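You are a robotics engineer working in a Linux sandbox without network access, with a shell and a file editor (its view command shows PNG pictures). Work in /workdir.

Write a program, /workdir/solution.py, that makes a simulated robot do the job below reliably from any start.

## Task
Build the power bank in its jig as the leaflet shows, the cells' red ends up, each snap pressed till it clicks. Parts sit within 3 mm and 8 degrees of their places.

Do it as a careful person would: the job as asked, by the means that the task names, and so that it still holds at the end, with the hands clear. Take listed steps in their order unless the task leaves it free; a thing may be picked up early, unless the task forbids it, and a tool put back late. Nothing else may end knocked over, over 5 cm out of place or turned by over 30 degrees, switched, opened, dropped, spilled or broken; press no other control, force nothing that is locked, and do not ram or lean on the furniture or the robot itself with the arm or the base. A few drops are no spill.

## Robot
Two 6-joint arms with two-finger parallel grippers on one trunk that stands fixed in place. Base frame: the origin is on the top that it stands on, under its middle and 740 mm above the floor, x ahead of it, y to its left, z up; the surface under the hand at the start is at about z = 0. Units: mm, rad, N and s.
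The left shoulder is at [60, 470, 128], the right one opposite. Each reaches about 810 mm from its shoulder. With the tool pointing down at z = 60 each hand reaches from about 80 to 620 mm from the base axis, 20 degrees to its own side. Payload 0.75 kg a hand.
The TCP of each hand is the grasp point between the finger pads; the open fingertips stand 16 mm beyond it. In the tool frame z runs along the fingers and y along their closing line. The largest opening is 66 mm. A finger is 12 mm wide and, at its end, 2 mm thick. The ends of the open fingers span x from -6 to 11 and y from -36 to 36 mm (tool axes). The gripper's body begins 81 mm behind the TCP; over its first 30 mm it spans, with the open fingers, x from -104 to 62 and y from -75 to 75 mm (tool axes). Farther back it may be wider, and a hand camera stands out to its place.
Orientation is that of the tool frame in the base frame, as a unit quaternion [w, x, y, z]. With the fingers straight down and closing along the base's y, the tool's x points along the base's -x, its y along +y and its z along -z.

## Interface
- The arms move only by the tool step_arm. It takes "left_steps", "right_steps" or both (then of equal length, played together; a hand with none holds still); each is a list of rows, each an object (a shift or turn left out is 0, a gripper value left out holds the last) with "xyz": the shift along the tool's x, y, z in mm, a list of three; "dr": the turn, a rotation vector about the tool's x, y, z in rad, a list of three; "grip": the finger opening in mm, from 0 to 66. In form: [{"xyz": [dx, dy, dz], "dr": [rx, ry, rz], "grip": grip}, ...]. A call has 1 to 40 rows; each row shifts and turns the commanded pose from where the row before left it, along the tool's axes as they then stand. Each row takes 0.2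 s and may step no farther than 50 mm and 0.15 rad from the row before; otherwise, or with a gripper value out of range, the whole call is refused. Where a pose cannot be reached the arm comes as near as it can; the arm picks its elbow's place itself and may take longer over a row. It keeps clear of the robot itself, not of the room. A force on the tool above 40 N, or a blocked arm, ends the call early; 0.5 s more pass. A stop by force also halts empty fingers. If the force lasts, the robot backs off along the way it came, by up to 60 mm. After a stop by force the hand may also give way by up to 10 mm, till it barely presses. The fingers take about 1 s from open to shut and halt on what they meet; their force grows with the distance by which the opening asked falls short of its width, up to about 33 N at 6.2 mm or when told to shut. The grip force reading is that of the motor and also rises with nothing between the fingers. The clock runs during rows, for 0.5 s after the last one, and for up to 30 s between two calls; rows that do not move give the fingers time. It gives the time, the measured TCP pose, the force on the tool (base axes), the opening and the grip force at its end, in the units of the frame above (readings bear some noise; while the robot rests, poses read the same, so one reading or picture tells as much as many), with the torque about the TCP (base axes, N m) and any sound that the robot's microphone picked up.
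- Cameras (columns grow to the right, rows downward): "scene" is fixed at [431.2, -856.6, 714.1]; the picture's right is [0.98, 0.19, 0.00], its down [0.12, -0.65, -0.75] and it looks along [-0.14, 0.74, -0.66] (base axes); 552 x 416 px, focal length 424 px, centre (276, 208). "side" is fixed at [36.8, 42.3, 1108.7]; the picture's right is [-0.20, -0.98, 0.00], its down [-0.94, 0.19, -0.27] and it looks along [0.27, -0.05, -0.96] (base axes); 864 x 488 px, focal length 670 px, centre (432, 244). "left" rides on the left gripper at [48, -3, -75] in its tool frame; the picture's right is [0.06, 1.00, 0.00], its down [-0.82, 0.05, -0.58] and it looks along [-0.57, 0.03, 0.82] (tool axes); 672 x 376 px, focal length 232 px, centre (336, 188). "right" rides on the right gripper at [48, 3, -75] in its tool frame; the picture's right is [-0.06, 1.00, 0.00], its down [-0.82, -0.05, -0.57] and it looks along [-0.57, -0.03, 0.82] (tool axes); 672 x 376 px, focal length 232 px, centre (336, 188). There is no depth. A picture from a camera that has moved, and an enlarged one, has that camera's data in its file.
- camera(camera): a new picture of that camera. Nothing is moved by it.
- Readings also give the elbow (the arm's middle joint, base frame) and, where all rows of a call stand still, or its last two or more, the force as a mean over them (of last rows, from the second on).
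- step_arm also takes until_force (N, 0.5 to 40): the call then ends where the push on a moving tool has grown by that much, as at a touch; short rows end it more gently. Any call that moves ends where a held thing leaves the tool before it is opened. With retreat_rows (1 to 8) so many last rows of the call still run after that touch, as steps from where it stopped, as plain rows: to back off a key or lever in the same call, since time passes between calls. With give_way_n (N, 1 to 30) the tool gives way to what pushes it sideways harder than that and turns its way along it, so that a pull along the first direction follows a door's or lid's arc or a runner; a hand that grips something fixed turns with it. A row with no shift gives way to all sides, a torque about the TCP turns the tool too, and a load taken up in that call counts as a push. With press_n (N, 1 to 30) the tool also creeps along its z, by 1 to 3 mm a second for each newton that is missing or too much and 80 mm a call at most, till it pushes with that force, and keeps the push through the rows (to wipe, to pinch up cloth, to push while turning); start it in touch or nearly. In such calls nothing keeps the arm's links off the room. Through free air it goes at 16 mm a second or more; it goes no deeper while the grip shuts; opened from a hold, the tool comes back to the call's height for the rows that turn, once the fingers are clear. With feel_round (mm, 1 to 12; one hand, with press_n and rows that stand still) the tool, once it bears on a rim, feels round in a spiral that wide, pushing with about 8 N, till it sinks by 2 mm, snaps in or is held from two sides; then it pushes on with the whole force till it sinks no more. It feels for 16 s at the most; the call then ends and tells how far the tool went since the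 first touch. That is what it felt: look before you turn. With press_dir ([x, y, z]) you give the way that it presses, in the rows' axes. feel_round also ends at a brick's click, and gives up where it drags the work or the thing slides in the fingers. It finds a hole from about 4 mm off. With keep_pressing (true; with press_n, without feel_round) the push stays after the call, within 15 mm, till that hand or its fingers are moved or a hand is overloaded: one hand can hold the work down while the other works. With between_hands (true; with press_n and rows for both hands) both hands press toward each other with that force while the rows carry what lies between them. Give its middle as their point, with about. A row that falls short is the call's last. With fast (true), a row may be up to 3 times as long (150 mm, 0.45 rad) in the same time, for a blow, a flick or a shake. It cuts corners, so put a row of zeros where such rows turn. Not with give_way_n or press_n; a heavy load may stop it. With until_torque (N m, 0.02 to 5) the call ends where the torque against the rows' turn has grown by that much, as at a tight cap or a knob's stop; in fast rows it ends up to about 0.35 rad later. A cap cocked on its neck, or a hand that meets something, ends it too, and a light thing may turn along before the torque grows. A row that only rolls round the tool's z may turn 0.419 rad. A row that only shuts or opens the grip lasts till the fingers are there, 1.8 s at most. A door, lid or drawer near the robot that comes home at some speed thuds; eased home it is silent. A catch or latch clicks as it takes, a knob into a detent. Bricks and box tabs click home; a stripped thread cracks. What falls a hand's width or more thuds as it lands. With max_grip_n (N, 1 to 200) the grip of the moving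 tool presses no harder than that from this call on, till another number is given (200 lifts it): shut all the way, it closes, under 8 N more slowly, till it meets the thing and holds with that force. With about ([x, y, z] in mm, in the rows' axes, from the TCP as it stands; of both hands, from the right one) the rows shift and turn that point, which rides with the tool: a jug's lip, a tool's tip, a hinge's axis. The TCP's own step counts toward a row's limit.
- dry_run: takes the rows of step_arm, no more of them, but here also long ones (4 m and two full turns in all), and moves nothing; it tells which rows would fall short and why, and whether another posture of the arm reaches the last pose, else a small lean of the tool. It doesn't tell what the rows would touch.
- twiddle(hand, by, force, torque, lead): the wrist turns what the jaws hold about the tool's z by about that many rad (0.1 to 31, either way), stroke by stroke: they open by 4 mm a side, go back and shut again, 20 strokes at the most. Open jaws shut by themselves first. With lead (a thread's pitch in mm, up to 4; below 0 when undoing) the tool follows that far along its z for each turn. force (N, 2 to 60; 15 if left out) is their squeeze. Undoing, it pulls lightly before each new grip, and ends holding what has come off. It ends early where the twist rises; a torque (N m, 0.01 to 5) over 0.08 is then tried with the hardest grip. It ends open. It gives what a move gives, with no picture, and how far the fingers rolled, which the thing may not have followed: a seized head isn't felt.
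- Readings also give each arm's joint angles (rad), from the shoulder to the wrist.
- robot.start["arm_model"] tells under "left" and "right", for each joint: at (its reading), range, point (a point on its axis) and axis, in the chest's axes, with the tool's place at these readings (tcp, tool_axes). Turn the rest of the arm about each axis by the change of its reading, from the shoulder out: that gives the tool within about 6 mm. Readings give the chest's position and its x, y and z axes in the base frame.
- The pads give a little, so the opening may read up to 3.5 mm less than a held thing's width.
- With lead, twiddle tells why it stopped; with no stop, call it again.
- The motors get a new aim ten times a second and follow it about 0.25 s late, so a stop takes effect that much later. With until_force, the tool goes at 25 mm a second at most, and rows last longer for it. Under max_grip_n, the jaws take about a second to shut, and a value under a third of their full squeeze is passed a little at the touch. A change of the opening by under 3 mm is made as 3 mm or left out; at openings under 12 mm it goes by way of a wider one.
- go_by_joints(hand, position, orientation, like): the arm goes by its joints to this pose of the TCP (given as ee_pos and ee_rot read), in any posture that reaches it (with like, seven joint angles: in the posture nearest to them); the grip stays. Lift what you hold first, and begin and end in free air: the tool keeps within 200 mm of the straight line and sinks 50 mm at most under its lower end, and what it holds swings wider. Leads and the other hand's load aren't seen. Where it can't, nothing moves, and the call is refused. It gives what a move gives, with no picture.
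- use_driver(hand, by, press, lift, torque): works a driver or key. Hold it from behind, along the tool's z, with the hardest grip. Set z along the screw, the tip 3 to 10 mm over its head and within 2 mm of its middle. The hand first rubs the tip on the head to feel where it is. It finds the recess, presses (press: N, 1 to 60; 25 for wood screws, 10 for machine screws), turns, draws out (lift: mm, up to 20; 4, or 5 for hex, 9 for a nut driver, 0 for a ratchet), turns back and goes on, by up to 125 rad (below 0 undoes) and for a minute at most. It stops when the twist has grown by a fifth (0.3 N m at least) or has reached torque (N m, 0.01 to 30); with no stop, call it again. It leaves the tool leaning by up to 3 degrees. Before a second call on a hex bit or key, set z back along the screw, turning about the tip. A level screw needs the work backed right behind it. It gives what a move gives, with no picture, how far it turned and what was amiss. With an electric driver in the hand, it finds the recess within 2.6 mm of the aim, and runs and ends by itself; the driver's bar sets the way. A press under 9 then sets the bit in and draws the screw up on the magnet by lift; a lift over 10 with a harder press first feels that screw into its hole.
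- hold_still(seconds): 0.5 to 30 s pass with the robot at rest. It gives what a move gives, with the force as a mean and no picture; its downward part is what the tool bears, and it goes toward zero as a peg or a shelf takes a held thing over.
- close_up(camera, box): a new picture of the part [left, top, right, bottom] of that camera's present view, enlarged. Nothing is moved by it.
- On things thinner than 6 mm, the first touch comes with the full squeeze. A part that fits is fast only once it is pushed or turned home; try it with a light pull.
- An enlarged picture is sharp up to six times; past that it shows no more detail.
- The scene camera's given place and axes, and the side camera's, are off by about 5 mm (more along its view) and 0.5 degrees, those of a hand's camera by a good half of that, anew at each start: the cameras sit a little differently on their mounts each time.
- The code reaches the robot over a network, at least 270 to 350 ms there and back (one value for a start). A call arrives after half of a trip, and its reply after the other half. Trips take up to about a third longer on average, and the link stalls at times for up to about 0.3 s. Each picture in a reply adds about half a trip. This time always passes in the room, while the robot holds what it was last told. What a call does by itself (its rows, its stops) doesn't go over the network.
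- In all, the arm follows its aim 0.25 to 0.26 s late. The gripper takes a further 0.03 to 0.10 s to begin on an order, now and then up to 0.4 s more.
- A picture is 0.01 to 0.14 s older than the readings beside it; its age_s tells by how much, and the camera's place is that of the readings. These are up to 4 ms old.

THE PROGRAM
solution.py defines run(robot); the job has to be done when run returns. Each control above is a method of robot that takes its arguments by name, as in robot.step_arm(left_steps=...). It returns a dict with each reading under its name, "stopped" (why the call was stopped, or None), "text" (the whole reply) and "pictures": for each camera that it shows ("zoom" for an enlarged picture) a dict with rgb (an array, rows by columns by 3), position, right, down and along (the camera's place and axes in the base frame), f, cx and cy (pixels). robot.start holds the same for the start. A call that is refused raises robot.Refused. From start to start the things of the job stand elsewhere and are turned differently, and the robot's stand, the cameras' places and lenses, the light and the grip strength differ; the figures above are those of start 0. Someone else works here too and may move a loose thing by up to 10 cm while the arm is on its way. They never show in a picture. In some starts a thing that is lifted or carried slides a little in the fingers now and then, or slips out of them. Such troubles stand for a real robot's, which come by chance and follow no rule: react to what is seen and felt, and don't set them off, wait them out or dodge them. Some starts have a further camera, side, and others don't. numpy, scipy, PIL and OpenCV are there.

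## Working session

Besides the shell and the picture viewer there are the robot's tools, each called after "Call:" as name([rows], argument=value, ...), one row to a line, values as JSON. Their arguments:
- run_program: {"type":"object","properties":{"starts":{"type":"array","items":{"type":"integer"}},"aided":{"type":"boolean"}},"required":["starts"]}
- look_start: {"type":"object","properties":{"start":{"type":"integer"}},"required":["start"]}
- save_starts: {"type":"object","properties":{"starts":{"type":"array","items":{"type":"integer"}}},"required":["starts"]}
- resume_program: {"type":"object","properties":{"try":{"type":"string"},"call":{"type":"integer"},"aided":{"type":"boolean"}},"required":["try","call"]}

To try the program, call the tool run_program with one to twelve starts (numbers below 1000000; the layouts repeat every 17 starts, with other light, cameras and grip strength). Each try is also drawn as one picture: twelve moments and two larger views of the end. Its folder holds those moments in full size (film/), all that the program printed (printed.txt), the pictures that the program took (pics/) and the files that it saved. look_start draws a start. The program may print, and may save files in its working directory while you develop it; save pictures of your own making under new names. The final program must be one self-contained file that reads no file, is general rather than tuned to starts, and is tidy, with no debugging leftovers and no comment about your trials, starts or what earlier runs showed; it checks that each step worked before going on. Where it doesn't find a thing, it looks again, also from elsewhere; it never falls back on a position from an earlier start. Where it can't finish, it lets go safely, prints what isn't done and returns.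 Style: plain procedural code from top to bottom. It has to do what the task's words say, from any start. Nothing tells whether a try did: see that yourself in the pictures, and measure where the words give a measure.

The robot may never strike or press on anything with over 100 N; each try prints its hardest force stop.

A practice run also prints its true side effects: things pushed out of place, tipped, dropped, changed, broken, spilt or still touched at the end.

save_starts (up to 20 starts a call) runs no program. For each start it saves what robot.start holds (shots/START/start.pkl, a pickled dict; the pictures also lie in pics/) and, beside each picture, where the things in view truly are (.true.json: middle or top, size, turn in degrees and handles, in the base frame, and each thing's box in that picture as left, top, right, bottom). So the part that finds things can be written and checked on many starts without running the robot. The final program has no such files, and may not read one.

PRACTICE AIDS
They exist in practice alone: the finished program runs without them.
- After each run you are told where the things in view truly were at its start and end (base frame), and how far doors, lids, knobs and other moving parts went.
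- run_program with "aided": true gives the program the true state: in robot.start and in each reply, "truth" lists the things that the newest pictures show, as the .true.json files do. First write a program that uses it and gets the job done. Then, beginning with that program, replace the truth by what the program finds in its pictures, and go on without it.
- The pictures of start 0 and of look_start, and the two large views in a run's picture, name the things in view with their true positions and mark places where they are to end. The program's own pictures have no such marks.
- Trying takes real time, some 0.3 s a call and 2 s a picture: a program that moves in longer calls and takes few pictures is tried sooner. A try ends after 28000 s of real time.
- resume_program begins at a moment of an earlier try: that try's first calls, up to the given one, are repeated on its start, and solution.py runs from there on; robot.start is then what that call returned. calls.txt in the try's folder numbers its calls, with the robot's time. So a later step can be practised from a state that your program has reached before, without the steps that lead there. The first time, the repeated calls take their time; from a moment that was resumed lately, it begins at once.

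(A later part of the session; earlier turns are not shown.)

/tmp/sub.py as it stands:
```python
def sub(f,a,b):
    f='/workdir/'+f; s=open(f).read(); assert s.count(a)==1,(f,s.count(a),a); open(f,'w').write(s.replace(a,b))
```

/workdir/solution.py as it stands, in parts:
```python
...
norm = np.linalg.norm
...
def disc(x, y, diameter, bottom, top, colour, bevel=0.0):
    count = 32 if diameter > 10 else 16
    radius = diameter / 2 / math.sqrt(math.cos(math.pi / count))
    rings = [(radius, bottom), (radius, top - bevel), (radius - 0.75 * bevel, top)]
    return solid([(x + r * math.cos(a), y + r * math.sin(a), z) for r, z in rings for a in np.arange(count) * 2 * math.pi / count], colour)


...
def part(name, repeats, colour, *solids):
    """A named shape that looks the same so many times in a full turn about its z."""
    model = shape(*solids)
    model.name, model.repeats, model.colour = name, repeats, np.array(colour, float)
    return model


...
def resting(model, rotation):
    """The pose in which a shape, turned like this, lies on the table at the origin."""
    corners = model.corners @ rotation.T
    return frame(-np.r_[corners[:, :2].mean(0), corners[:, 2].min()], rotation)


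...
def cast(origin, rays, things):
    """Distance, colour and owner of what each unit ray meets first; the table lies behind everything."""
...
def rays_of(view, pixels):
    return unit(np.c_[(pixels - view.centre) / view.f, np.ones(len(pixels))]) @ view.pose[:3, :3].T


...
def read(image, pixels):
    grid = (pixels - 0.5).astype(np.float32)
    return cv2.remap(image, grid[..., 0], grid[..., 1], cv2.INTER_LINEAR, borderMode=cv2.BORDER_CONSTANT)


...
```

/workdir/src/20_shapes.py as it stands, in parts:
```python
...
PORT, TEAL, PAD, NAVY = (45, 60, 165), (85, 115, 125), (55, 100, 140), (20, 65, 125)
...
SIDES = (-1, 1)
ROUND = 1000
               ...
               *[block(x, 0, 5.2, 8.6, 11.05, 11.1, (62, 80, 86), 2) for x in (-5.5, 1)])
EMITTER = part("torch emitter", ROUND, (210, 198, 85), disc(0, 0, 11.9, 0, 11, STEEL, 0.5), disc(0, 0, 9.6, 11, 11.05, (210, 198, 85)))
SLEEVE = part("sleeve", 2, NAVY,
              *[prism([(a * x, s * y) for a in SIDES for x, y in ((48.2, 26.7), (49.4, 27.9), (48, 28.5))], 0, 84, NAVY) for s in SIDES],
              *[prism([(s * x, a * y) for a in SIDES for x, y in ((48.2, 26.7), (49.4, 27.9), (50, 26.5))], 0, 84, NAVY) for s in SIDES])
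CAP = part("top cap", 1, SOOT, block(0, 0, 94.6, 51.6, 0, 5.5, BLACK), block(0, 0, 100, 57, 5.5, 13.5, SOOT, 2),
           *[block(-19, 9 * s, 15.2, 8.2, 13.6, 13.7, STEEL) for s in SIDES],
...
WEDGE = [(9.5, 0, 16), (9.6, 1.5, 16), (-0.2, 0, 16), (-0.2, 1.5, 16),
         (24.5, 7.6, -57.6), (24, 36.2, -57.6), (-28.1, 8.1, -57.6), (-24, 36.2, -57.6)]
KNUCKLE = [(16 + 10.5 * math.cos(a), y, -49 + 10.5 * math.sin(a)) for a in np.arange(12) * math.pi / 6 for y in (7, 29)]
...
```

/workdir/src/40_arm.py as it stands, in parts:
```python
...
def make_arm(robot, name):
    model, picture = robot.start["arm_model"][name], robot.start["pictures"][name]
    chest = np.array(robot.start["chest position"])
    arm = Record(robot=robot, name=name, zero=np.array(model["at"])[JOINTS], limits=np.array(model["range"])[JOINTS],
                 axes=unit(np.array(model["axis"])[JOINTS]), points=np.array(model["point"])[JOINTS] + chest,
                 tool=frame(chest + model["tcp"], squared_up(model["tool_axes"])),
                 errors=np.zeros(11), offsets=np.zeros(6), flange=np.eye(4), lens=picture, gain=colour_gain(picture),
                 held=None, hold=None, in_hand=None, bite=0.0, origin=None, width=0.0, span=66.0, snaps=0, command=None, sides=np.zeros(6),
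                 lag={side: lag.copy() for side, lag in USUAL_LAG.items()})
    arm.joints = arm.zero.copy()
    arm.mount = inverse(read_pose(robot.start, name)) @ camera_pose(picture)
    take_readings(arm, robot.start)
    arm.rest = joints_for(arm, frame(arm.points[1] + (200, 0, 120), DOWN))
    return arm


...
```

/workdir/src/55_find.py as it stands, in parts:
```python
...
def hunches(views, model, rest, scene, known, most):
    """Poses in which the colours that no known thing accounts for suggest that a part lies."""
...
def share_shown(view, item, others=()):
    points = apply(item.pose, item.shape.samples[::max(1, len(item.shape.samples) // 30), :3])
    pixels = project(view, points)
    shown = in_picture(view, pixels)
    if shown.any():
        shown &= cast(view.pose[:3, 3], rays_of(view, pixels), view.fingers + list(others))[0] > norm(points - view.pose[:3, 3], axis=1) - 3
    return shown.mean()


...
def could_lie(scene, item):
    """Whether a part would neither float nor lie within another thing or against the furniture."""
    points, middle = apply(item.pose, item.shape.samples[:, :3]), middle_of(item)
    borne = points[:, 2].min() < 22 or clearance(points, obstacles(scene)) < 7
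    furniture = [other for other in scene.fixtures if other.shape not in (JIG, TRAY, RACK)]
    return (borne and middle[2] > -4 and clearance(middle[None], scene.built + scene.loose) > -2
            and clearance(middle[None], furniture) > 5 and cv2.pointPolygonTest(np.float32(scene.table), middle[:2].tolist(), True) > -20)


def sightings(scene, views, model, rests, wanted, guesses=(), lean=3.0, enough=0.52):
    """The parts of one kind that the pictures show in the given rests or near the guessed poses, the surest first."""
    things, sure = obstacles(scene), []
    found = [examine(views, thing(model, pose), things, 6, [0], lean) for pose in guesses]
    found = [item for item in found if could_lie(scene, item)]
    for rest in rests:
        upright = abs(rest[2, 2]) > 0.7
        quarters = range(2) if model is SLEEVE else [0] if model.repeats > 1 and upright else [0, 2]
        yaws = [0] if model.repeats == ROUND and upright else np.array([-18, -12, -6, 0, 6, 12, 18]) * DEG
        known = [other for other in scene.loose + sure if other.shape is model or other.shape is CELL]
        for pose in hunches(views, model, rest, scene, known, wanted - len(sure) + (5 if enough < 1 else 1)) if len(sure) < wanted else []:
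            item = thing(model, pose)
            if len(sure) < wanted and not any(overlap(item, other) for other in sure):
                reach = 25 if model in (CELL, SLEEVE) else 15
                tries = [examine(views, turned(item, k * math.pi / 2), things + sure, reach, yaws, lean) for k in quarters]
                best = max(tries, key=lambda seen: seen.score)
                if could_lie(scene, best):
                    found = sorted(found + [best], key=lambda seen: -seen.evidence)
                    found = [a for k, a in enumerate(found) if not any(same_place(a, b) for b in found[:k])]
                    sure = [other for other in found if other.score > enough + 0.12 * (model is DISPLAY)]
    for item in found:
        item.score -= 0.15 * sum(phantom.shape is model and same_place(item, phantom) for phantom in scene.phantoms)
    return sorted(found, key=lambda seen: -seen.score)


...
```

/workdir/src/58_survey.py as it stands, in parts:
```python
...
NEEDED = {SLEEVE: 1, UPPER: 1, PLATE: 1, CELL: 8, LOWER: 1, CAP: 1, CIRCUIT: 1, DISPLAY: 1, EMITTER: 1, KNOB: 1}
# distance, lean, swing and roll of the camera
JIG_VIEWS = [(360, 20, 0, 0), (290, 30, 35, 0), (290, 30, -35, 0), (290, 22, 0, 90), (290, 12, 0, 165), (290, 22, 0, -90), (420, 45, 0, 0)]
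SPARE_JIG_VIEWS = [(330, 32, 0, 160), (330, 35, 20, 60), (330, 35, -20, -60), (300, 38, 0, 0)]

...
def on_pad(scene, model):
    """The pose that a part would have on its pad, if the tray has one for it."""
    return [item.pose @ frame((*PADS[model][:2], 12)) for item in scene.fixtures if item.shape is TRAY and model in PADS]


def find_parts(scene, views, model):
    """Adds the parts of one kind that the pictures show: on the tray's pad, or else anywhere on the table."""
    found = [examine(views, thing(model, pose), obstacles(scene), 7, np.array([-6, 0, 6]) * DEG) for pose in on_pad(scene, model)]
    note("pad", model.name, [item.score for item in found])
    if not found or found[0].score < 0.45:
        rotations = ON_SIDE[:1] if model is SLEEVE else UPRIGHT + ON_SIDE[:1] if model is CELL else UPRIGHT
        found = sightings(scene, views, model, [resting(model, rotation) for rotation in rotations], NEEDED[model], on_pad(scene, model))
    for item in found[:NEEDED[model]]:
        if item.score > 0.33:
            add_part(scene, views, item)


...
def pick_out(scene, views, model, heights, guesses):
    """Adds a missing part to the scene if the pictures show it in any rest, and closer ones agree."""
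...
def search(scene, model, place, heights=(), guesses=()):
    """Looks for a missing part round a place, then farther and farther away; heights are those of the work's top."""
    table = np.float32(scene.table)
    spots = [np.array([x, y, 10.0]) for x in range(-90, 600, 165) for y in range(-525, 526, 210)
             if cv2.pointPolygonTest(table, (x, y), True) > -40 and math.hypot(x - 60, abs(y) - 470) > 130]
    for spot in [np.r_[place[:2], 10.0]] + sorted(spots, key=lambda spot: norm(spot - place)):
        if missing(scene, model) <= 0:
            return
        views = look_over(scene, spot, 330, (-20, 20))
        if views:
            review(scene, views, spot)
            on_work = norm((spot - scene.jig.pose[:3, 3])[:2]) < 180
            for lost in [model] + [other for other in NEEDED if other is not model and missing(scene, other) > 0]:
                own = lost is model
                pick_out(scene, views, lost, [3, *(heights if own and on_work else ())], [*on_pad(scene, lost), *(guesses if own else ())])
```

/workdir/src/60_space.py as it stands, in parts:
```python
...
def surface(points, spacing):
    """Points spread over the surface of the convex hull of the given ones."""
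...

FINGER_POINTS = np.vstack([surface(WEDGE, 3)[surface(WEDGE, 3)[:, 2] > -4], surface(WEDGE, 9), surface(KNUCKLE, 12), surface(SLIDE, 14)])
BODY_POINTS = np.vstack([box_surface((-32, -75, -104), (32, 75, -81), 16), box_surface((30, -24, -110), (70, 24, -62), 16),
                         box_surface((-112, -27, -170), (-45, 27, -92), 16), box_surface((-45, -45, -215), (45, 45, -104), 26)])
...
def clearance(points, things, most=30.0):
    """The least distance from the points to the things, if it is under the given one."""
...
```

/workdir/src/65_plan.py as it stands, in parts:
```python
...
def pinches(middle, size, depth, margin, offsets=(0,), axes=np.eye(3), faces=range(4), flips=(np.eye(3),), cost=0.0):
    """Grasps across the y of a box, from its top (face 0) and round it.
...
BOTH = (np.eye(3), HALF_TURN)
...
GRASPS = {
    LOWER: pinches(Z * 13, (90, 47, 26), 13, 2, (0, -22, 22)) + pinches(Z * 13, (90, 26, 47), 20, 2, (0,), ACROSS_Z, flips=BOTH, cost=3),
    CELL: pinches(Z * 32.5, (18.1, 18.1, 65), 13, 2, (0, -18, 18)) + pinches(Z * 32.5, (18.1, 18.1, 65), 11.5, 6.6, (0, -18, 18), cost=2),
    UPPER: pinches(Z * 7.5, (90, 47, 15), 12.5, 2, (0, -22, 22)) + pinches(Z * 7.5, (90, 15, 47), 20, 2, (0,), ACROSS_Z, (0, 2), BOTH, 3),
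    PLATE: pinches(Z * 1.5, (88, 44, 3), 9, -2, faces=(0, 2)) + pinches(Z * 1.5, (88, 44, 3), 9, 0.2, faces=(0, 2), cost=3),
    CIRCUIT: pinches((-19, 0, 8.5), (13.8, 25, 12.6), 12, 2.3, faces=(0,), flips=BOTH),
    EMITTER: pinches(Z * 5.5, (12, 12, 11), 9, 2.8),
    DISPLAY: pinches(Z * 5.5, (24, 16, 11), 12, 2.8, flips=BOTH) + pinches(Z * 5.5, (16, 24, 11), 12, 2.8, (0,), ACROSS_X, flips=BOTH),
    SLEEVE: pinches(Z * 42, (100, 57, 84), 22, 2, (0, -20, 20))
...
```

```bash
cd /workdir && cat > /tmp/e.py <<'EOF'
exec(open('/workdir/dev/sub.py').read())
sub('src/55_find.py','''        shown &= cast(view.pose[:3, 3], rays_of(view, pixels), view.fingers + list(others))[0] > norm(points - view.pose[:3, 3], axis=1) - 3''',
'''        depths = cast(view.pose[:3, 3], rays_of(view, pixels), view.fingers + list(others))[0]
        shown &= depths > norm(points - view.pose[:3, 3], axis=1) - 3''')
sub('src/55_find.py','''            and clearance(middle[None], furniture) > 5 and cv2.pointPolygonTest(''','''            and clearance(middle[None], furniture) > 5
            and cv2.pointPolygonTest(''')
sub('src/55_find.py','''        for pose in hunches(views, model, rest, scene, known, wanted - len(sure) + (5 if enough < 1 else 1)) if len(sure) < wanted else []:''',
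'''        count = wanted - len(sure) + (5 if enough < 1 else 1)
        for pose in hunches(views, model, rest, scene, known, count) if len(sure) < wanted else []:''')
sub('src/40_arm.py','''span=66.0, snaps=0, command=None, sides=np.zeros(6),
                 lag=''','''span=66.0, snaps=0,
                 command=None, sides=np.zeros(6), lag=''')
sub('src/58_survey.py','''(290, 30, -35, 0), (290, 22, 0, 90), (290, 12''','''(290, 30, -35, 0),
             (290, 22, 0, 90), (290, 12''')
sub('src/58_survey.py','''        found = sightings(scene, views, model, [resting(model, rotation) for rotation in rotations], NEEDED[model], on_pad(scene, model))''',
'''        rests = [resting(model, rotation) for rotation in rotations]
        found = sightings(scene, views, model, rests, NEEDED[model], on_pad(scene, model))''')
sub('src/58_survey.py','''                pick_out(scene, views, lost, [3, *(heights if own and on_work else ())], [*on_pad(scene, lost), *(guesses if own else ())])''',
'''                levels = [3, *(heights if own and on_work else ())]
                pick_out(scene, views, lost, levels, [*on_pad(scene, lost), *(guesses if own else ())])''')
sub('src/65_plan.py','''(0, -22, 22)) + pinches(Z * 13,''','''(0, -22, 22))
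           + pinches(Z * 13,''')
sub('src/65_plan.py','''(0, -18, 18)) + pinches(Z * 32.5,''','''(0, -18, 18))
          + pinches(Z * 32.5,''')
sub('src/65_plan.py','''(0, -22, 22)) + pinches(Z * 7.5,''','''(0, -22, 22))
           + pinches(Z * 7.5,''')
sub('src/65_plan.py','''flips=BOTH) + pinches(Z * 5.5, (16''','''flips=BOTH)
             + pinches(Z * 5.5, (16''')
sub('src/60_space.py','''[:, 2] > -4], surface(WEDGE, 9), surface(KNUCKLE''','''[:, 2] > -4],
                           surface(WEDGE, 9), surface(KNUCKLE''')
sub('src/20_shapes.py','''EMITTER = part("torch emitter", ROUND, (210, 198, 85), disc(''','''EMITTER = part("torch emitter", ROUND, (210, 198, 85),
               disc(''')
sub('src/20_shapes.py','''(48, 28.5))], 0, 84, NAVY) for s in SIDES],''','''(48, 28.5))], 0, 84, NAVY)
                for s in SIDES],''')
sub('src/20_shapes.py','''(50, 26.5))], 0, 84, NAVY) for s in SIDES])''','''(50, 26.5))], 0, 84, NAVY)
                for s in SIDES])''')
EOF
python3 /tmp/e.py; python3 dev/names.py; python3 build.py dev m1; python3 -c "import ast;ast.parse(open('solution.py').read())"; sed -n 1,30p src/80_job.py
```

```text
undefined []
unused ['run'] dup ['TRAY']

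# ---------------------------------------------------------------- the job

def step_of(model, base, place, gates, rise, spot, drops=(0,), snaps=False):
    """A part, the part that it goes onto, its place on the jig, and the spot on it where a fingertip may press.

    Heights over that place: gates, where it meets the rest; rise, where it is clear; drops, where it may be let go.
    """
    return Record(model=model, base=base, seat=flat(*place), gates=gates, rise=rise, spot=spot, drops=drops, snaps=snaps)


STEPS = [step_of(LOWER, JIG, (0, 0, 10), (11,), 40, (0, 0, 26)),
         *[step_of(CELL, LOWER, (x, y, 10), (26,), 80, (0, 0, 65), (0, 4, 8, 11, 14, 17, 20)) for x, y in SOCKETS],
         step_of(UPPER, CELL, (0, 0, 63), (12,), 40, (0, 0, 15)),
         step_of(PLATE, UPPER, (0, 0, 78), (7,), 35, (0, 0, 3), (0, 1, 2, 3, 4)),
         step_of(CIRCUIT, PLATE, (0, 0, 81.2), (2,), 30, (5, 1, 2.2), snaps=True),
         step_of(EMITTER, CIRCUIT, (19, -12, 83.5), (2,), 30, (0, 0, 11), (0, 1), snaps=True),
         step_of(DISPLAY, CIRCUIT, (13, 7, 83.5), (2,), 30, (0, 0, 11), (0, 1), snaps=True),
         step_of(SLEEVE, JIG, (0, 0, 16), (68, 5.5), 100, (0, 0, 84), snaps=True),
         step_of(CAP, SLEEVE, (0, 0, 94.5), (5.5,), 35, (0, 0, 13.5), (0, 1, 2, 3), snaps=True),
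         step_of(KNOB, CAP, (36, 0, 108.3), (2,), 30, (0, 0, 7), (0, 1), snaps=True)]
MOST_TRIES = 16


def make_scene(robot):
    arms = [make_arm(robot, name) for name in ("left", "right")]
    jig = thing(JIG, np.eye(4))
    fixtures = [jig, thing(MAST, np.eye(4))] + [thing(ARM_BASE, frame(arm.points[1] * [1, 1, 0])) for arm in arms]
    return Record(arms=arms, jig=jig, fixtures=fixtures, loose=[], built=[], steps=list(STEPS), sights=[], table=None,
                  busy=None, shunned=[], phantoms=[])
```

```bash
cd /workdir && grep -nE "\bTRAY\b" src/*.py | cut -c1-190
```

```text
src/20_shapes.py:70:TRAY = part("tray", 1, STEEL, block(0, 0, 222, 132, 0, 3, STEEL, 6), *[block(*pad, 3, 12, PAD) for pad in PADS.values()])
src/20_shapes.py:71:TRAY.samples = np.vstack([piece.samples for piece in TRAY.solids[:3]])
src/55_find.py:52:            if item.shape not in (TRAY, RACK) and points[:, 2].max() > 9:
src/55_find.py:226:    furniture = [other for other in scene.fixtures if other.shape not in (JIG, TRAY, RACK)]
src/58_survey.py:89:    return [item.pose @ frame((*PADS[model][:2], 12)) for item in scene.fixtures if item.shape is TRAY and model in PADS]
src/58_survey.py:118:    for model in (LEAFLET, CARTON, RACK, TRAY):
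src/58_survey.py:121:        if item and model is TRAY:
```

Call:
run_program(starts=[115,116,117,118,119,120,121,122,123,124,125,126], aided=true)

```text
start 115: the program ran to its end; ended at 1233 s after 695 calls; force stops 0; side effects: none; picture: runs/030_start115/film.png
truly, at the start (base frame, mm): round cell middle [527.0, 254.0, 33.0], turned -50.0 degrees; round cell middle [87.0, 168.0, 33.0], turned -136.0 degrees; round cell middle [409.0, -148.0, 33.0], turned -146.0 degrees; round cell middle [187.0, -78.0, 33.0], turned -95.0 degrees; round cell middle [436.0, 155.0, 33.0], turned -96.0 degrees; round cell middle [269.0, -213.0, 12.0], turned -154.0 degrees; round cell middle [340.0, 56.0, 33.0], turned -173.0 degrees; round cell middle [175.0, -11.0, 33.0], turned -165.0 degrees; lower cell spacer middle [386.0, -20.0, 13.0], turned 95.0 degrees; upper cell spacer middle [346.0, 285.0, 11.0], turned -2.0 degrees; contact plate middle [314.0, -286.0, 14.0], turned -87.0 degrees; charging circuit middle [361.0, -218.0, 10.0], turned -4.0 degrees; charge display middle [239.0, -258.0, 18.0], turned -87.0 degrees; torch emitter middle [242.0, -308.0, 18.0], turned -87.0 degrees; blue sleeve middle [496.0, -481.0, 28.0], turned -13.0 degrees; top cap middle [112.0, -197.0, 8.0], turned -89.0 degrees
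truly, at the end (base frame, mm): round cell middle [276.0, -88.0, 42.0], turned -79.0 degrees; round cell middle [277.0, -67.0, 42.0], turned -129.0 degrees; round cell middle [255.0, -109.0, 42.0], turned -100.0 degrees; round cell middle [255.0, -67.0, 42.0], turned -106.0 degrees; round cell middle [277.0, -109.0, 42.0], turned -128.0 degrees; round cell middle [277.0, -131.0, 42.0], turned 124.0 degrees; round cell middle [255.0, -131.0, 42.0], turned 2.0 degrees; round cell middle [255.0, -88.0, 42.0], turned -148.0 degrees; lower cell spacer middle [266.0, -99.0, 23.0], turned 90.0 degrees; upper cell spacer middle [266.0, -99.0, 74.0], turned 90.0 degrees; contact plate middle [265.0, -99.0, 80.0], turned -90.0 degrees; charging circuit middle [265.0, -99.0, 89.0], turned -90.0 degrees; charge display middle [272.0, -112.0, 89.0], turned -90.0 degrees; torch emitter middle [253.0, -118.0, 89.0], turned -32.0 degrees; blue sleeve middle [266.0, -99.0, 58.0], turned -90.0 degrees; top cap middle [266.0, -99.0, 102.0], turned -90.0 degrees
ALL DONE
wall 1526 cpu 108

start 116: the program ran to its end; ended at 1355 s after 726 calls; force stops 0; side effects: none; picture: runs/030_start116/film.png
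truly, at the start (base frame, mm): round cell middle [287.0, 69.0, 33.0], turned -92.0 degrees; round cell middle [320.0, 109.0, 33.0], turned -91.0 degrees; round cell middle [424.0, 257.0, 33.0], turned -70.0 degrees; round cell middle [378.0, 124.0, 33.0], turned -86.0 degrees; round cell middle [117.0, -44.0, 33.0], turned 29.0 degrees; round cell middle [129.0, 38.0, 33.0], turned -70.0 degrees; round cell middle [403.0, 175.0, 33.0], turned 16.0 degrees; round cell middle [123.0, 276.0, 33.0], turned 53.0 degrees; lower cell spacer middle [33.0, 126.0, 13.0], turned -22.0 degrees; upper cell spacer middle [205.0, 356.0, 11.0], turned -160.0 degrees; contact plate middle [300.0, -248.0, 14.0], turned -85.0 degrees; charging circuit middle [419.0, -165.0, 8.0], turned 109.0 degrees; charge display middle [224.0, -224.0, 18.0], turned -85.0 degrees; torch emitter middle [228.0, -273.0, 18.0], turned -85.0 degrees; blue sleeve middle [-43.0, -196.0, 28.0], turned 47.0 degrees; top cap middle [380.0, 30.0, 8.0], turned -36.0 degrees
truly, at the end (base frame, mm): round cell middle [205.0, -81.0, 42.0], turned -74.0 degrees; round cell middle [204.0, -60.0, 42.0], turned -127.0 degrees; round cell middle [225.0, -39.0, 42.0], turned -79.0 degrees; round cell middle [225.0, -60.0, 42.0], turned -105.0 degrees; round cell middle [205.0, -18.0, 42.0], turned 17.0 degrees; round cell middle [205.0, -39.0, 42.0], turned -53.0 degrees; round cell middle [225.0, -81.0, 42.0], turned -11.0 degrees; round cell middle [225.0, -18.0, 42.0], turned 102.0 degrees; lower cell spacer middle [215.0, -50.0, 23.0], turned -90.0 degrees; upper cell spacer middle [215.0, -50.0, 74.0], turned -90.0 degrees; contact plate middle [216.0, -49.0, 80.0], turned -90.0 degrees; charging circuit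 middle [216.0, -49.0, 89.0], turned -90.0 degrees; charge display middle [223.0, -62.0, 89.0], turned -90.0 degrees; torch emitter middle [204.0, -68.0, 89.0], turned -106.0 degrees; blue sleeve middle [214.0, -49.0, 58.0], turned -90.0 degrees; top cap middle [214.0, -49.0, 102.0], turned -90.0 degrees
ALL DONE
wall 1579 cpu 98

start 117: the program ran to its end; ended at 8099 s after 2553 calls; force stops 0; side effects: none; picture: runs/030_start117/film.png
truly, at the start (base frame, mm): round cell middle [550.0, 306.0, 33.0], turned -45.0 degrees; round cell middle [243.0, 79.0, 33.0], turned 40.0 degrees; round cell middle [493.0, 77.0, 33.0], turned 143.0 degrees; round cell middle [157.0, 7.0, 33.0], turned -159.0 degrees; round cell middle [213.0, 144.0, 33.0], turned -172.0 degrees; round cell middle [384.0, 156.0, 33.0], turned -13.0 degrees; round cell middle [110.0, 190.0, 33.0], turned 123.0 degrees; round cell middle [195.0, 28.0, 33.0], turned -12.0 degrees; lower cell spacer middle [415.0, 76.0, 13.0], turned -54.0 degrees; upper cell spacer middle [396.0, 469.0, 11.0], turned -117.0 degrees; contact plate middle [367.0, -98.0, 14.0], turned -90.0 degrees; charging circuit middle [183.0, -207.0, 8.0], turned -178.0 degrees; charge display middle [293.0, -67.0, 18.0], turned -90.0 degrees; torch emitter middle [293.0, -117.0, 18.0], turned -90.0 degrees; blue sleeve middle [502.0, -201.0, 28.0], turned 70.0 degrees; top cap middle [231.0, -358.0, 8.0], turned 26.0 degrees
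truly, at the end (base frame, mm): round cell middle [550.0, 306.0, 33.0], turned -45.0 degrees; round cell middle [243.0, 79.0, 33.0], turned 40.0 degrees; round cell middle [493.0, 77.0, 33.0], turned 143.0 degrees; round cell middle [157.0, 7.0, 33.0], turned -159.0 degrees; round cell middle [213.0, 144.0, 33.0], turned -172.0 degrees; round cell middle [384.0, 156.0, 33.0], turned -13.0 degrees; round cell middle [110.0, 190.0, 33.0], turned 123.0 degrees; round cell middle [195.0, 28.0, 33.0], turned -12.0 degrees; lower cell spacer middle [415.0, 76.0, 13.0], turned -54.0 degrees; upper cell spacer middle [396.0, 469.0, 11.0], turned -117.0 degrees; contact plate middle [367.0, -98.0, 14.0], turned -90.0 degrees; charging circuit middle [183.0, -207.0, 8.0], turned -178.0 degrees; charge display middle [293.0, -67.0, 18.0], turned -90.0 degrees; torch emitter middle [293.0, -117.0, 18.0], turned -90.0 degrees; blue sleeve middle [502.0, -201.0, 28.0], turned 70.0 degrees; top cap middle [231.0, -358.0, 8.0], turned 26.0 degrees
FAILED there is no way to move the lower spacer
wall 7138 cpu 2205

start 118: the program ran to its end; ended at 1266 s after 706 calls; force stops 0; side effects: none; picture: runs/030_start118/film.png
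truly, at the start (base frame, mm): round cell middle [205.0, 206.0, 33.0], turned 27.0 degrees; round cell middle [364.0, 176.0, 33.0], turned -171.0 degrees; round cell middle [123.0, -35.0, 33.0], turned 49.0 degrees; round cell middle [373.0, 235.0, 33.0], turned -83.0 degrees; round cell middle [403.0, 185.0, 33.0], turned -57.0 degrees; round cell middle [161.0, 279.0, 33.0], turned 69.0 degrees; round cell middle [148.0, 86.0, 33.0], turned -43.0 degrees; round cell middle [374.0, 354.0, 33.0], turned -18.0 degrees; lower cell spacer middle [457.0, 368.0, 13.0], turned -80.0 degrees; upper cell spacer middle [423.0, 75.0, 11.0], turned 90.0 degrees; contact plate middle [337.0, -95.0, 14.0], turned -90.0 degrees; charging circuit middle [163.0, -240.0, 8.0], turned -21.0 degrees; charge display middle [263.0, -63.0, 18.0], turned -90.0 degrees; torch emitter middle [263.0, -113.0, 18.0], turned -90.0 degrees; blue sleeve middle [483.0, -229.0, 28.0], turned -110.0 degrees; top cap middle [337.0, -214.0, 14.0], turned -90.0 degrees
truly, at the end (base frame, mm): round cell middle [275.0, 88.0, 42.0], turned 18.0 degrees; round cell middle [254.0, 110.0, 42.0], turned 115.0 degrees; round cell middle [275.0, 67.0, 42.0], turned 80.0 degrees; round cell middle [254.0, 88.0, 42.0], turned -132.0 degrees; round cell middle [275.0, 131.0, 42.0], turned 7.0 degrees; round cell middle [275.0, 110.0, 42.0], turned 99.0 degrees; round cell middle [254.0, 131.0, 42.0], turned -24.0 degrees; round cell middle [254.0, 67.0, 42.0], turned -94.0 degrees; lower cell spacer middle [265.0, 99.0, 23.0], turned -90.0 degrees; upper cell spacer middle [264.0, 99.0, 74.0], turned 90.0 degrees; contact plate middle [264.0, 99.0, 80.0], turned -90.0 degrees; charging circuit middle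 [264.0, 99.0, 89.0], turned -89.0 degrees; charge display middle [271.0, 86.0, 89.0], turned -89.0 degrees; torch emitter middle [252.0, 80.0, 89.0], turned -89.0 degrees; blue sleeve middle [264.0, 99.0, 58.0], turned -90.0 degrees; top cap middle [264.0, 99.0, 102.0], turned -90.0 degrees
ALL DONE
wall 1487 cpu 100

start 119: the program ran to its end; ended at 1198 s after 656 calls; force stops 0; side effects: none; picture: runs/030_start119/film.png
truly, at the start (base frame, mm): round cell middle [364.0, 40.0, 33.0], turned 65.0 degrees; round cell middle [174.0, -39.0, 33.0], turned 133.0 degrees; round cell middle [113.0, -165.0, 33.0], turned 7.0 degrees; round cell middle [354.0, -38.0, 33.0], turned 136.0 degrees; round cell middle [336.0, 125.0, 33.0], turned -76.0 degrees; round cell middle [294.0, 343.0, 33.0], turned 125.0 degrees; round cell middle [552.0, 160.0, 33.0], turned -55.0 degrees; round cell middle [183.0, 5.0, 33.0], turned -178.0 degrees; lower cell spacer middle [423.0, 104.0, 13.0], turned 166.0 degrees; upper cell spacer middle [373.0, 265.0, 11.0], turned -130.0 degrees; contact plate middle [339.0, -266.0, 14.0], turned -84.0 degrees; charging circuit middle [476.0, -296.0, 8.0], turned 67.0 degrees; charge display middle [262.0, -243.0, 18.0], turned -84.0 degrees; torch emitter middle [267.0, -292.0, 18.0], turned -84.0 degrees; blue sleeve middle [511.0, -422.0, 28.0], turned 22.0 degrees; top cap middle [430.0, -49.0, 8.0], turned -85.0 degrees
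truly, at the end (base frame, mm): round cell middle [276.0, -68.0, 42.0], turned 20.0 degrees; round cell middle [254.0, -90.0, 42.0], turned 146.0 degrees; round cell middle [254.0, -68.0, 42.0], turned -8.0 degrees; round cell middle [254.0, -133.0, 42.0], turned 175.0 degrees; round cell middle [276.0, -90.0, 42.0], turned -104.0 degrees; round cell middle [276.0, -111.0, 42.0], turned 96.0 degrees; round cell middle [276.0, -133.0, 42.0], turned -105.0 degrees; round cell middle [254.0, -111.0, 42.0], turned -159.0 degrees; lower cell spacer middle [265.0, -101.0, 23.0], turned 90.0 degrees; upper cell spacer middle [265.0, -100.0, 74.0], turned 90.0 degrees; contact plate middle [266.0, -100.0, 80.0], turned -90.0 degrees; charging circuit middle [266.0, -100.0, 89.0], turned -89.0 degrees; charge display middle [273.0, -113.0, 89.0], turned -89.0 degrees; torch emitter middle [254.0, -119.0, 89.0], turned 0.0 degrees; blue sleeve middle [265.0, -100.0, 58.0], turned 90.0 degrees; top cap middle [265.0, -100.0, 102.0], turned -90.0 degrees
ALL DONE
wall 1446 cpu 96

start 120: the program ran to its end; ended at 1432 s after 751 calls; force stops 0; side effects: none; picture: runs/030_start120/film.png
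truly, at the start (base frame, mm): round cell middle [127.0, 125.0, 33.0], turned -135.0 degrees; round cell middle [137.0, 181.0, 33.0], turned -147.0 degrees; round cell middle [336.0, 215.0, 33.0], turned -125.0 degrees; round cell middle [336.0, -88.0, 33.0], turned -24.0 degrees; round cell middle [461.0, 52.0, 33.0], turned -91.0 degrees; round cell middle [354.0, 25.0, 33.0], turned 5.0 degrees; round cell middle [485.0, -33.0, 33.0], turned -51.0 degrees; round cell middle [436.0, -35.0, 33.0], turned 117.0 degrees; lower cell spacer middle [351.0, 343.0, 13.0], turned 6.0 degrees; upper cell spacer middle [432.0, 180.0, 11.0], turned 141.0 degrees; contact plate middle [310.0, -294.0, 14.0], turned -89.0 degrees; charging circuit middle [343.0, -156.0, 11.0], turned 20.0 degrees; charge display middle [236.0, -264.0, 18.0], turned -89.0 degrees; torch emitter middle [237.0, -314.0, 18.0], turned -89.0 degrees; blue sleeve middle [418.0, -258.0, 28.0], turned -174.0 degrees; top cap middle [141.0, -114.0, 8.0], turned -59.0 degrees
truly, at the end (base frame, mm): round cell middle [255.0, -132.0, 42.0], turned -138.0 degrees; round cell middle [276.0, -89.0, 42.0], turned -131.0 degrees; round cell middle [276.0, -110.0, 42.0], turned -168.0 degrees; round cell middle [254.0, -67.0, 42.0], turned -11.0 degrees; round cell middle [276.0, -132.0, 42.0], turned -100.0 degrees; round cell middle [255.0, -111.0, 42.0], turned 34.0 degrees; round cell middle [276.0, -67.0, 42.0], turned -101.0 degrees; round cell middle [255.0, -89.0, 42.0], turned 150.0 degrees; lower cell spacer middle [265.0, -100.0, 23.0], turned -90.0 degrees; upper cell spacer middle [266.0, -99.0, 74.0], turned 91.0 degrees; contact plate middle [266.0, -100.0, 80.0], turned -89.0 degrees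; charging circuit middle [266.0, -100.0, 89.0], turned -89.0 degrees; charge display middle [274.0, -112.0, 89.0], turned -88.0 degrees; torch emitter middle [255.0, -119.0, 89.0], turned -28.0 degrees; blue sleeve middle [265.0, -99.0, 58.0], turned -90.0 degrees; top cap middle [265.0, -99.0, 103.0], turned -90.0 degrees
ALL DONE
wall 1641 cpu 106

start 121: the program ran to its end; ended at 1563 s after 878 calls; force stops 0; side effects: none; picture: runs/030_start121/film.png
truly, at the start (base frame, mm): round cell middle [244.0, 45.0, 33.0], turned -40.0 degrees; round cell middle [407.0, 110.0, 33.0], turned 161.0 degrees; round cell middle [189.0, 157.0, 33.0], turned 120.0 degrees; round cell middle [230.0, -46.0, 9.0], turned 91.0 degrees; round cell middle [423.0, 40.0, 33.0], turned -30.0 degrees; round cell middle [391.0, -55.0, 33.0], turned 5.0 degrees; round cell middle [512.0, 22.0, 33.0], turned 2.0 degrees; round cell middle [396.0, 239.0, 33.0], turned -127.0 degrees; lower cell spacer middle [483.0, -62.0, 13.0], turned -164.0 degrees; upper cell spacer middle [385.0, 413.0, 11.0], turned 125.0 degrees; contact plate middle [287.0, -161.0, 14.0], turned -58.0 degrees; charging circuit middle [255.0, -331.0, 14.0], turned -38.0 degrees; charge display middle [207.0, -174.0, 18.0], turned -58.0 degrees; torch emitter middle [234.0, -216.0, 18.0], turned -58.0 degrees; blue sleeve middle [546.0, -259.0, 28.0], turned -65.0 degrees; top cap middle [350.0, -263.0, 14.0], turned -58.0 degrees
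truly, at the end (base frame, mm): round cell middle [305.0, -32.0, 42.0], turned -34.0 degrees; round cell middle [304.0, 10.0, 42.0], turned 122.0 degrees; round cell middle [326.0, -33.0, 42.0], turned 128.0 degrees; round cell middle [325.0, -12.0, 42.0], turned 79.0 degrees; round cell middle [325.0, 31.0, 42.0], turned 11.0 degrees; round cell middle [305.0, -11.0, 42.0], turned 34.0 degrees; round cell middle [325.0, 10.0, 42.0], turned -27.0 degrees; round cell middle [304.0, 31.0, 42.0], turned -148.0 degrees; lower cell spacer middle [315.0, 0.0, 23.0], turned -90.0 degrees; upper cell spacer middle [315.0, 0.0, 74.0], turned 90.0 degrees; contact plate middle [315.0, 0.0, 80.0], turned -90.0 degrees; charging circuit middle [315.0, 0.0, 89.0], turned -88.0 degrees; charge display middle [323.0, -12.0, 89.0], turned -87.0 degrees; torch emitter middle [304.0, -19.0, 89.0], turned -36.0 degrees; blue sleeve middle [314.0, -1.0, 58.0], turned 90.0 degrees; top cap middle [314.0, -1.0, 102.0], turned -90.0 degrees
ALL DONE
wall 1938 cpu 141

start 122: the program ran to its end; ended at 1248 s after 723 calls; force stops 0; side effects: none; picture: runs/030_start122/film.png
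truly, at the start (base frame, mm): round cell middle [74.0, -43.0, 33.0], turned -25.0 degrees; round cell middle [285.0, 246.0, 33.0], turned -76.0 degrees; round cell middle [343.0, 215.0, 33.0], turned 156.0 degrees; round cell middle [410.0, 284.0, 33.0], turned -147.0 degrees; round cell middle [342.0, 146.0, 33.0], turned -58.0 degrees; round cell middle [75.0, 280.0, 33.0], turned -18.0 degrees; round cell middle [86.0, 150.0, 33.0], turned 118.0 degrees; round cell middle [107.0, -123.0, 33.0], turned 145.0 degrees; lower cell spacer middle [325.0, -37.0, 13.0], turned 105.0 degrees; upper cell spacer middle [300.0, 371.0, 11.0], turned 117.0 degrees; contact plate middle [266.0, -216.0, 14.0], turned -90.0 degrees; charging circuit middle [125.0, -200.0, 8.0], turned 29.0 degrees; charge display middle [192.0, -184.0, 18.0], turned -90.0 degrees; torch emitter middle [192.0, -234.0, 18.0], turned -90.0 degrees; blue sleeve middle [413.0, -410.0, 28.0], turned 31.0 degrees; top cap middle [361.0, -160.0, 8.0], turned -101.0 degrees
truly, at the end (base frame, mm): round cell middle [204.0, -39.0, 42.0], turned 44.0 degrees; round cell middle [226.0, -39.0, 42.0], turned -105.0 degrees; round cell middle [226.0, -82.0, 42.0], turned 84.0 degrees; round cell middle [226.0, -60.0, 42.0], turned 165.0 degrees; round cell middle [205.0, -81.0, 42.0], turned -96.0 degrees; round cell middle [226.0, -17.0, 42.0], turned 46.0 degrees; round cell middle [205.0, -60.0, 42.0], turned 114.0 degrees; round cell middle [205.0, -17.0, 42.0], turned 136.0 degrees; lower cell spacer middle [215.0, -49.0, 23.0], turned 90.0 degrees; upper cell spacer middle [215.0, -49.0, 74.0], turned 90.0 degrees; contact plate middle [216.0, -49.0, 80.0], turned -90.0 degrees; charging circuit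 middle [216.0, -49.0, 89.0], turned -90.0 degrees; charge display middle [223.0, -62.0, 89.0], turned -91.0 degrees; blue sleeve middle [215.0, -49.0, 58.0], turned 90.0 degrees; top cap middle [215.0, -49.0, 102.0], turned -90.0 degrees; power knob middle [215.0, -85.0, 112.0], turned -92.0 degrees
ALL DONE
wall 1505 cpu 111

start 123: the program ran to its end; ended at 1197 s after 653 calls; force stops 0; side effects: none; picture: runs/030_start123/film.png
truly, at the start (base frame, mm): round cell middle [533.0, 248.0, 33.0], turned 94.0 degrees; round cell middle [535.0, 142.0, 33.0], turned 83.0 degrees; round cell middle [515.0, 49.0, 33.0], turned 69.0 degrees; round cell middle [227.0, 65.0, 33.0], turned -158.0 degrees; round cell middle [397.0, 401.0, 33.0], turned 155.0 degrees; round cell middle [469.0, 46.0, 33.0], turned -148.0 degrees; round cell middle [198.0, 415.0, 33.0], turned -167.0 degrees; round cell middle [168.0, 118.0, 33.0], turned -162.0 degrees; lower cell spacer middle [487.0, -46.0, 13.0], turned 72.0 degrees; upper cell spacer middle [456.0, 300.0, 11.0], turned -5.0 degrees; contact plate middle [352.0, -144.0, 14.0], turned -86.0 degrees; charging circuit middle [401.0, 53.0, 8.0], turned 100.0 degrees; charge display middle [276.0, -117.0, 18.0], turned -86.0 degrees; torch emitter middle [279.0, -167.0, 18.0], turned -86.0 degrees; blue sleeve middle [503.0, -224.0, 28.0], turned 6.0 degrees; top cap middle [188.0, -254.0, 8.0], turned -109.0 degrees
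truly, at the end (base frame, mm): round cell middle [305.0, 39.0, 42.0], turned 34.0 degrees; round cell middle [325.0, 60.0, 42.0], turned 77.0 degrees; round cell middle [325.0, 18.0, 42.0], turned 34.0 degrees; round cell middle [304.0, 81.0, 42.0], turned -161.0 degrees; round cell middle [305.0, 18.0, 42.0], turned 73.0 degrees; round cell middle [325.0, 39.0, 42.0], turned -161.0 degrees; round cell middle [325.0, 81.0, 42.0], turned -124.0 degrees; round cell middle [305.0, 60.0, 42.0], turned 169.0 degrees; lower cell spacer middle [315.0, 50.0, 23.0], turned 90.0 degrees; upper cell spacer middle [315.0, 50.0, 74.0], turned -90.0 degrees; contact plate middle [316.0, 49.0, 80.0], turned -90.0 degrees; charging circuit middle [316.0, 49.0, 89.0], turned -90.0 degrees; charge display middle [323.0, 37.0, 89.0], turned -90.0 degrees; torch emitter middle [304.0, 30.0, 89.0], turned -88.0 degrees; blue sleeve middle [314.0, 50.0, 58.0], turned -90.0 degrees; top cap middle [314.0, 50.0, 102.0], turned -90.0 degrees
ALL DONE
wall 1435 cpu 96

start 124: the program ran to its end; ended at 1468 s after 761 calls; force stops 0; side effects: none; picture: runs/030_start124/film.png
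truly, at the start (base frame, mm): round cell middle [131.0, 100.0, 33.0], turned 77.0 degrees; round cell middle [478.0, 208.0, 33.0], turned -104.0 degrees; round cell middle [355.0, 58.0, 33.0], turned -66.0 degrees; round cell middle [131.0, 237.0, 33.0], turned 117.0 degrees; round cell middle [487.0, 20.0, 33.0], turned -18.0 degrees; round cell middle [159.0, -64.0, 33.0], turned -159.0 degrees; round cell middle [199.0, 8.0, 33.0], turned 142.0 degrees; round cell middle [417.0, -1.0, 33.0], turned 174.0 degrees; lower cell spacer middle [457.0, 99.0, 13.0], turned 93.0 degrees; upper cell spacer middle [393.0, 342.0, 11.0], turned 102.0 degrees; contact plate middle [284.0, -223.0, 14.0], turned -116.0 degrees; charging circuit middle [115.0, -270.0, 8.0], turned -129.0 degrees; charge display middle [231.0, -163.0, 18.0], turned -116.0 degrees; torch emitter middle [209.0, -208.0, 18.0], turned -116.0 degrees; blue sleeve middle [442.0, -359.0, 28.0], turned 136.0 degrees; top cap middle [449.0, -126.0, 8.0], turned 34.0 degrees
truly, at the end (base frame, mm): round cell middle [305.0, -40.0, 42.0], turned 77.0 degrees; round cell middle [327.0, -40.0, 42.0], turned -141.0 degrees; round cell middle [305.0, -83.0, 42.0], turned -39.0 degrees; round cell middle [326.0, -18.0, 42.0], turned 164.0 degrees; round cell middle [327.0, -61.0, 42.0], turned -40.0 degrees; round cell middle [327.0, -82.0, 42.0], turned -58.0 degrees; round cell middle [305.0, -18.0, 42.0], turned 152.0 degrees; round cell middle [305.0, -61.0, 42.0], turned -151.0 degrees; lower cell spacer middle [316.0, -50.0, 23.0], turned -90.0 degrees; upper cell spacer middle [316.0, -50.0, 74.0], turned 91.0 degrees; contact plate middle [317.0, -50.0, 80.0], turned -89.0 degrees; charging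 circuit middle [317.0, -50.0, 89.0], turned -89.0 degrees; charge display middle [324.0, -63.0, 89.0], turned -88.0 degrees; torch emitter middle [305.0, -69.0, 89.0], turned -120.0 degrees; blue sleeve middle [316.0, -50.0, 58.0], turned -90.0 degrees; top cap middle [316.0, -50.0, 102.0], turned -90.0 degrees
ALL DONE
wall 1662 cpu 133

start 125: the program ran to its end; ended at 1280 s after 715 calls; force stops 0; side effects: none; picture: runs/030_start125/film.png
truly, at the start (base frame, mm): round cell middle [192.0, 27.0, 33.0], turned -38.0 degrees; round cell middle [391.0, -55.0, 33.0], turned 104.0 degrees; round cell middle [227.0, 151.0, 33.0], turned 27.0 degrees; round cell middle [123.0, 10.0, 33.0], turned 61.0 degrees; round cell middle [391.0, 72.0, 33.0], turned 80.0 degrees; round cell middle [223.0, -57.0, 33.0], turned 105.0 degrees; round cell middle [476.0, -55.0, 33.0], turned -179.0 degrees; round cell middle [231.0, -124.0, 33.0], turned -88.0 degrees; lower cell spacer middle [464.0, 61.0, 13.0], turned -78.0 degrees; upper cell spacer middle [497.0, 279.0, 11.0], turned -97.0 degrees; contact plate middle [274.0, -246.0, 14.0], turned -81.0 degrees; charging circuit middle [289.0, -379.0, 20.0], turned 124.0 degrees; charge display middle [196.0, -226.0, 18.0], turned -81.0 degrees; blue sleeve middle [464.0, -347.0, 28.0], turned -110.0 degrees; top cap middle [430.0, -195.0, 8.0], turned -117.0 degrees; bottom cap middle [315.0, -50.0, 14.0], turned -90.0 degrees
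truly, at the end (base frame, mm): round cell middle [325.0, -82.0, 42.0], turned 102.0 degrees; round cell middle [304.0, -83.0, 42.0], turned 136.0 degrees; round cell middle [325.0, -61.0, 42.0], turned 57.0 degrees; round cell middle [304.0, -61.0, 42.0], turned 72.0 degrees; round cell middle [325.0, -39.0, 42.0], turned 50.0 degrees; round cell middle [304.0, -40.0, 42.0], turned 134.0 degrees; round cell middle [325.0, -18.0, 42.0], turned 159.0 degrees; round cell middle [304.0, -18.0, 42.0], turned -88.0 degrees; lower cell spacer middle [314.0, -50.0, 23.0], turned -90.0 degrees; upper cell spacer middle [314.0, -50.0, 74.0], turned -90.0 degrees; contact plate middle [314.0, -51.0, 80.0], turned -90.0 degrees; charging circuit middle [314.0, -51.0, 89.0], turned -89.0 degrees; charge display middle [321.0, -63.0, 89.0], turned -90.0 degrees; blue sleeve middle [315.0, -50.0, 58.0], turned 90.0 degrees; top cap middle [315.0, -50.0, 102.0], turned -90.0 degrees; power knob middle [315.0, -86.0, 112.0], turned -43.0 degrees
ALL DONE
wall 1494 cpu 102

start 126: the program ran to its end; ended at 1327 s after 734 calls; force stops 0; side effects: none; picture: runs/030_start126/film.png
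truly, at the start (base frame, mm): round cell middle [127.0, -28.0, 33.0], turned -121.0 degrees; round cell middle [384.0, 223.0, 33.0], turned 32.0 degrees; round cell middle [344.0, 114.0, 33.0], turned -27.0 degrees; round cell middle [319.0, -1.0, 33.0], turned 102.0 degrees; round cell middle [133.0, 52.0, 33.0], turned -170.0 degrees; round cell middle [362.0, -51.0, 33.0], turned -128.0 degrees; round cell middle [314.0, 206.0, 33.0], turned -79.0 degrees; round cell middle [403.0, -15.0, 33.0], turned -174.0 degrees; lower cell spacer middle [80.0, 163.0, 13.0], turned -9.0 degrees; upper cell spacer middle [19.0, 317.0, 11.0], turned 92.0 degrees; contact plate middle [266.0, -216.0, 14.0], turned -90.0 degrees; charging circuit middle [373.0, -193.0, 8.0], turned -44.0 degrees; charge display middle [192.0, -184.0, 18.0], turned -90.0 degrees; torch emitter middle [192.0, -234.0, 18.0], turned -90.0 degrees; blue sleeve middle [429.0, -420.0, 28.0], turned -141.0 degrees; top cap middle [65.0, -302.0, 8.0], turned -34.0 degrees
truly, at the end (base frame, mm): round cell middle [204.0, -17.0, 42.0], turned -129.0 degrees; round cell middle [225.0, -39.0, 42.0], turned -11.0 degrees; round cell middle [225.0, -82.0, 42.0], turned -54.0 degrees; round cell middle [204.0, -81.0, 42.0], turned 116.0 degrees; round cell middle [203.0, -60.0, 42.0], turned -169.0 degrees; round cell middle [204.0, -38.0, 42.0], turned -99.0 degrees; round cell middle [225.0, -17.0, 42.0], turned -63.0 degrees; round cell middle [225.0, -60.0, 42.0], turned 168.0 degrees; lower cell spacer middle [215.0, -49.0, 23.0], turned -90.0 degrees; upper cell spacer middle [214.0, -49.0, 74.0], turned -90.0 degrees; contact plate middle [214.0, -49.0, 80.0], turned -90.0 degrees; charging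 circuit middle [214.0, -49.0, 89.0], turned -90.0 degrees; charge display middle [221.0, -62.0, 89.0], turned -91.0 degrees; torch emitter middle [202.0, -68.0, 89.0], turned -115.0 degrees; blue sleeve middle [215.0, -49.0, 58.0], turned 90.0 degrees; top cap middle [215.0, -49.0, 102.0], turned -90.0 degrees
ALL DONE
wall 1553 cpu 101
```

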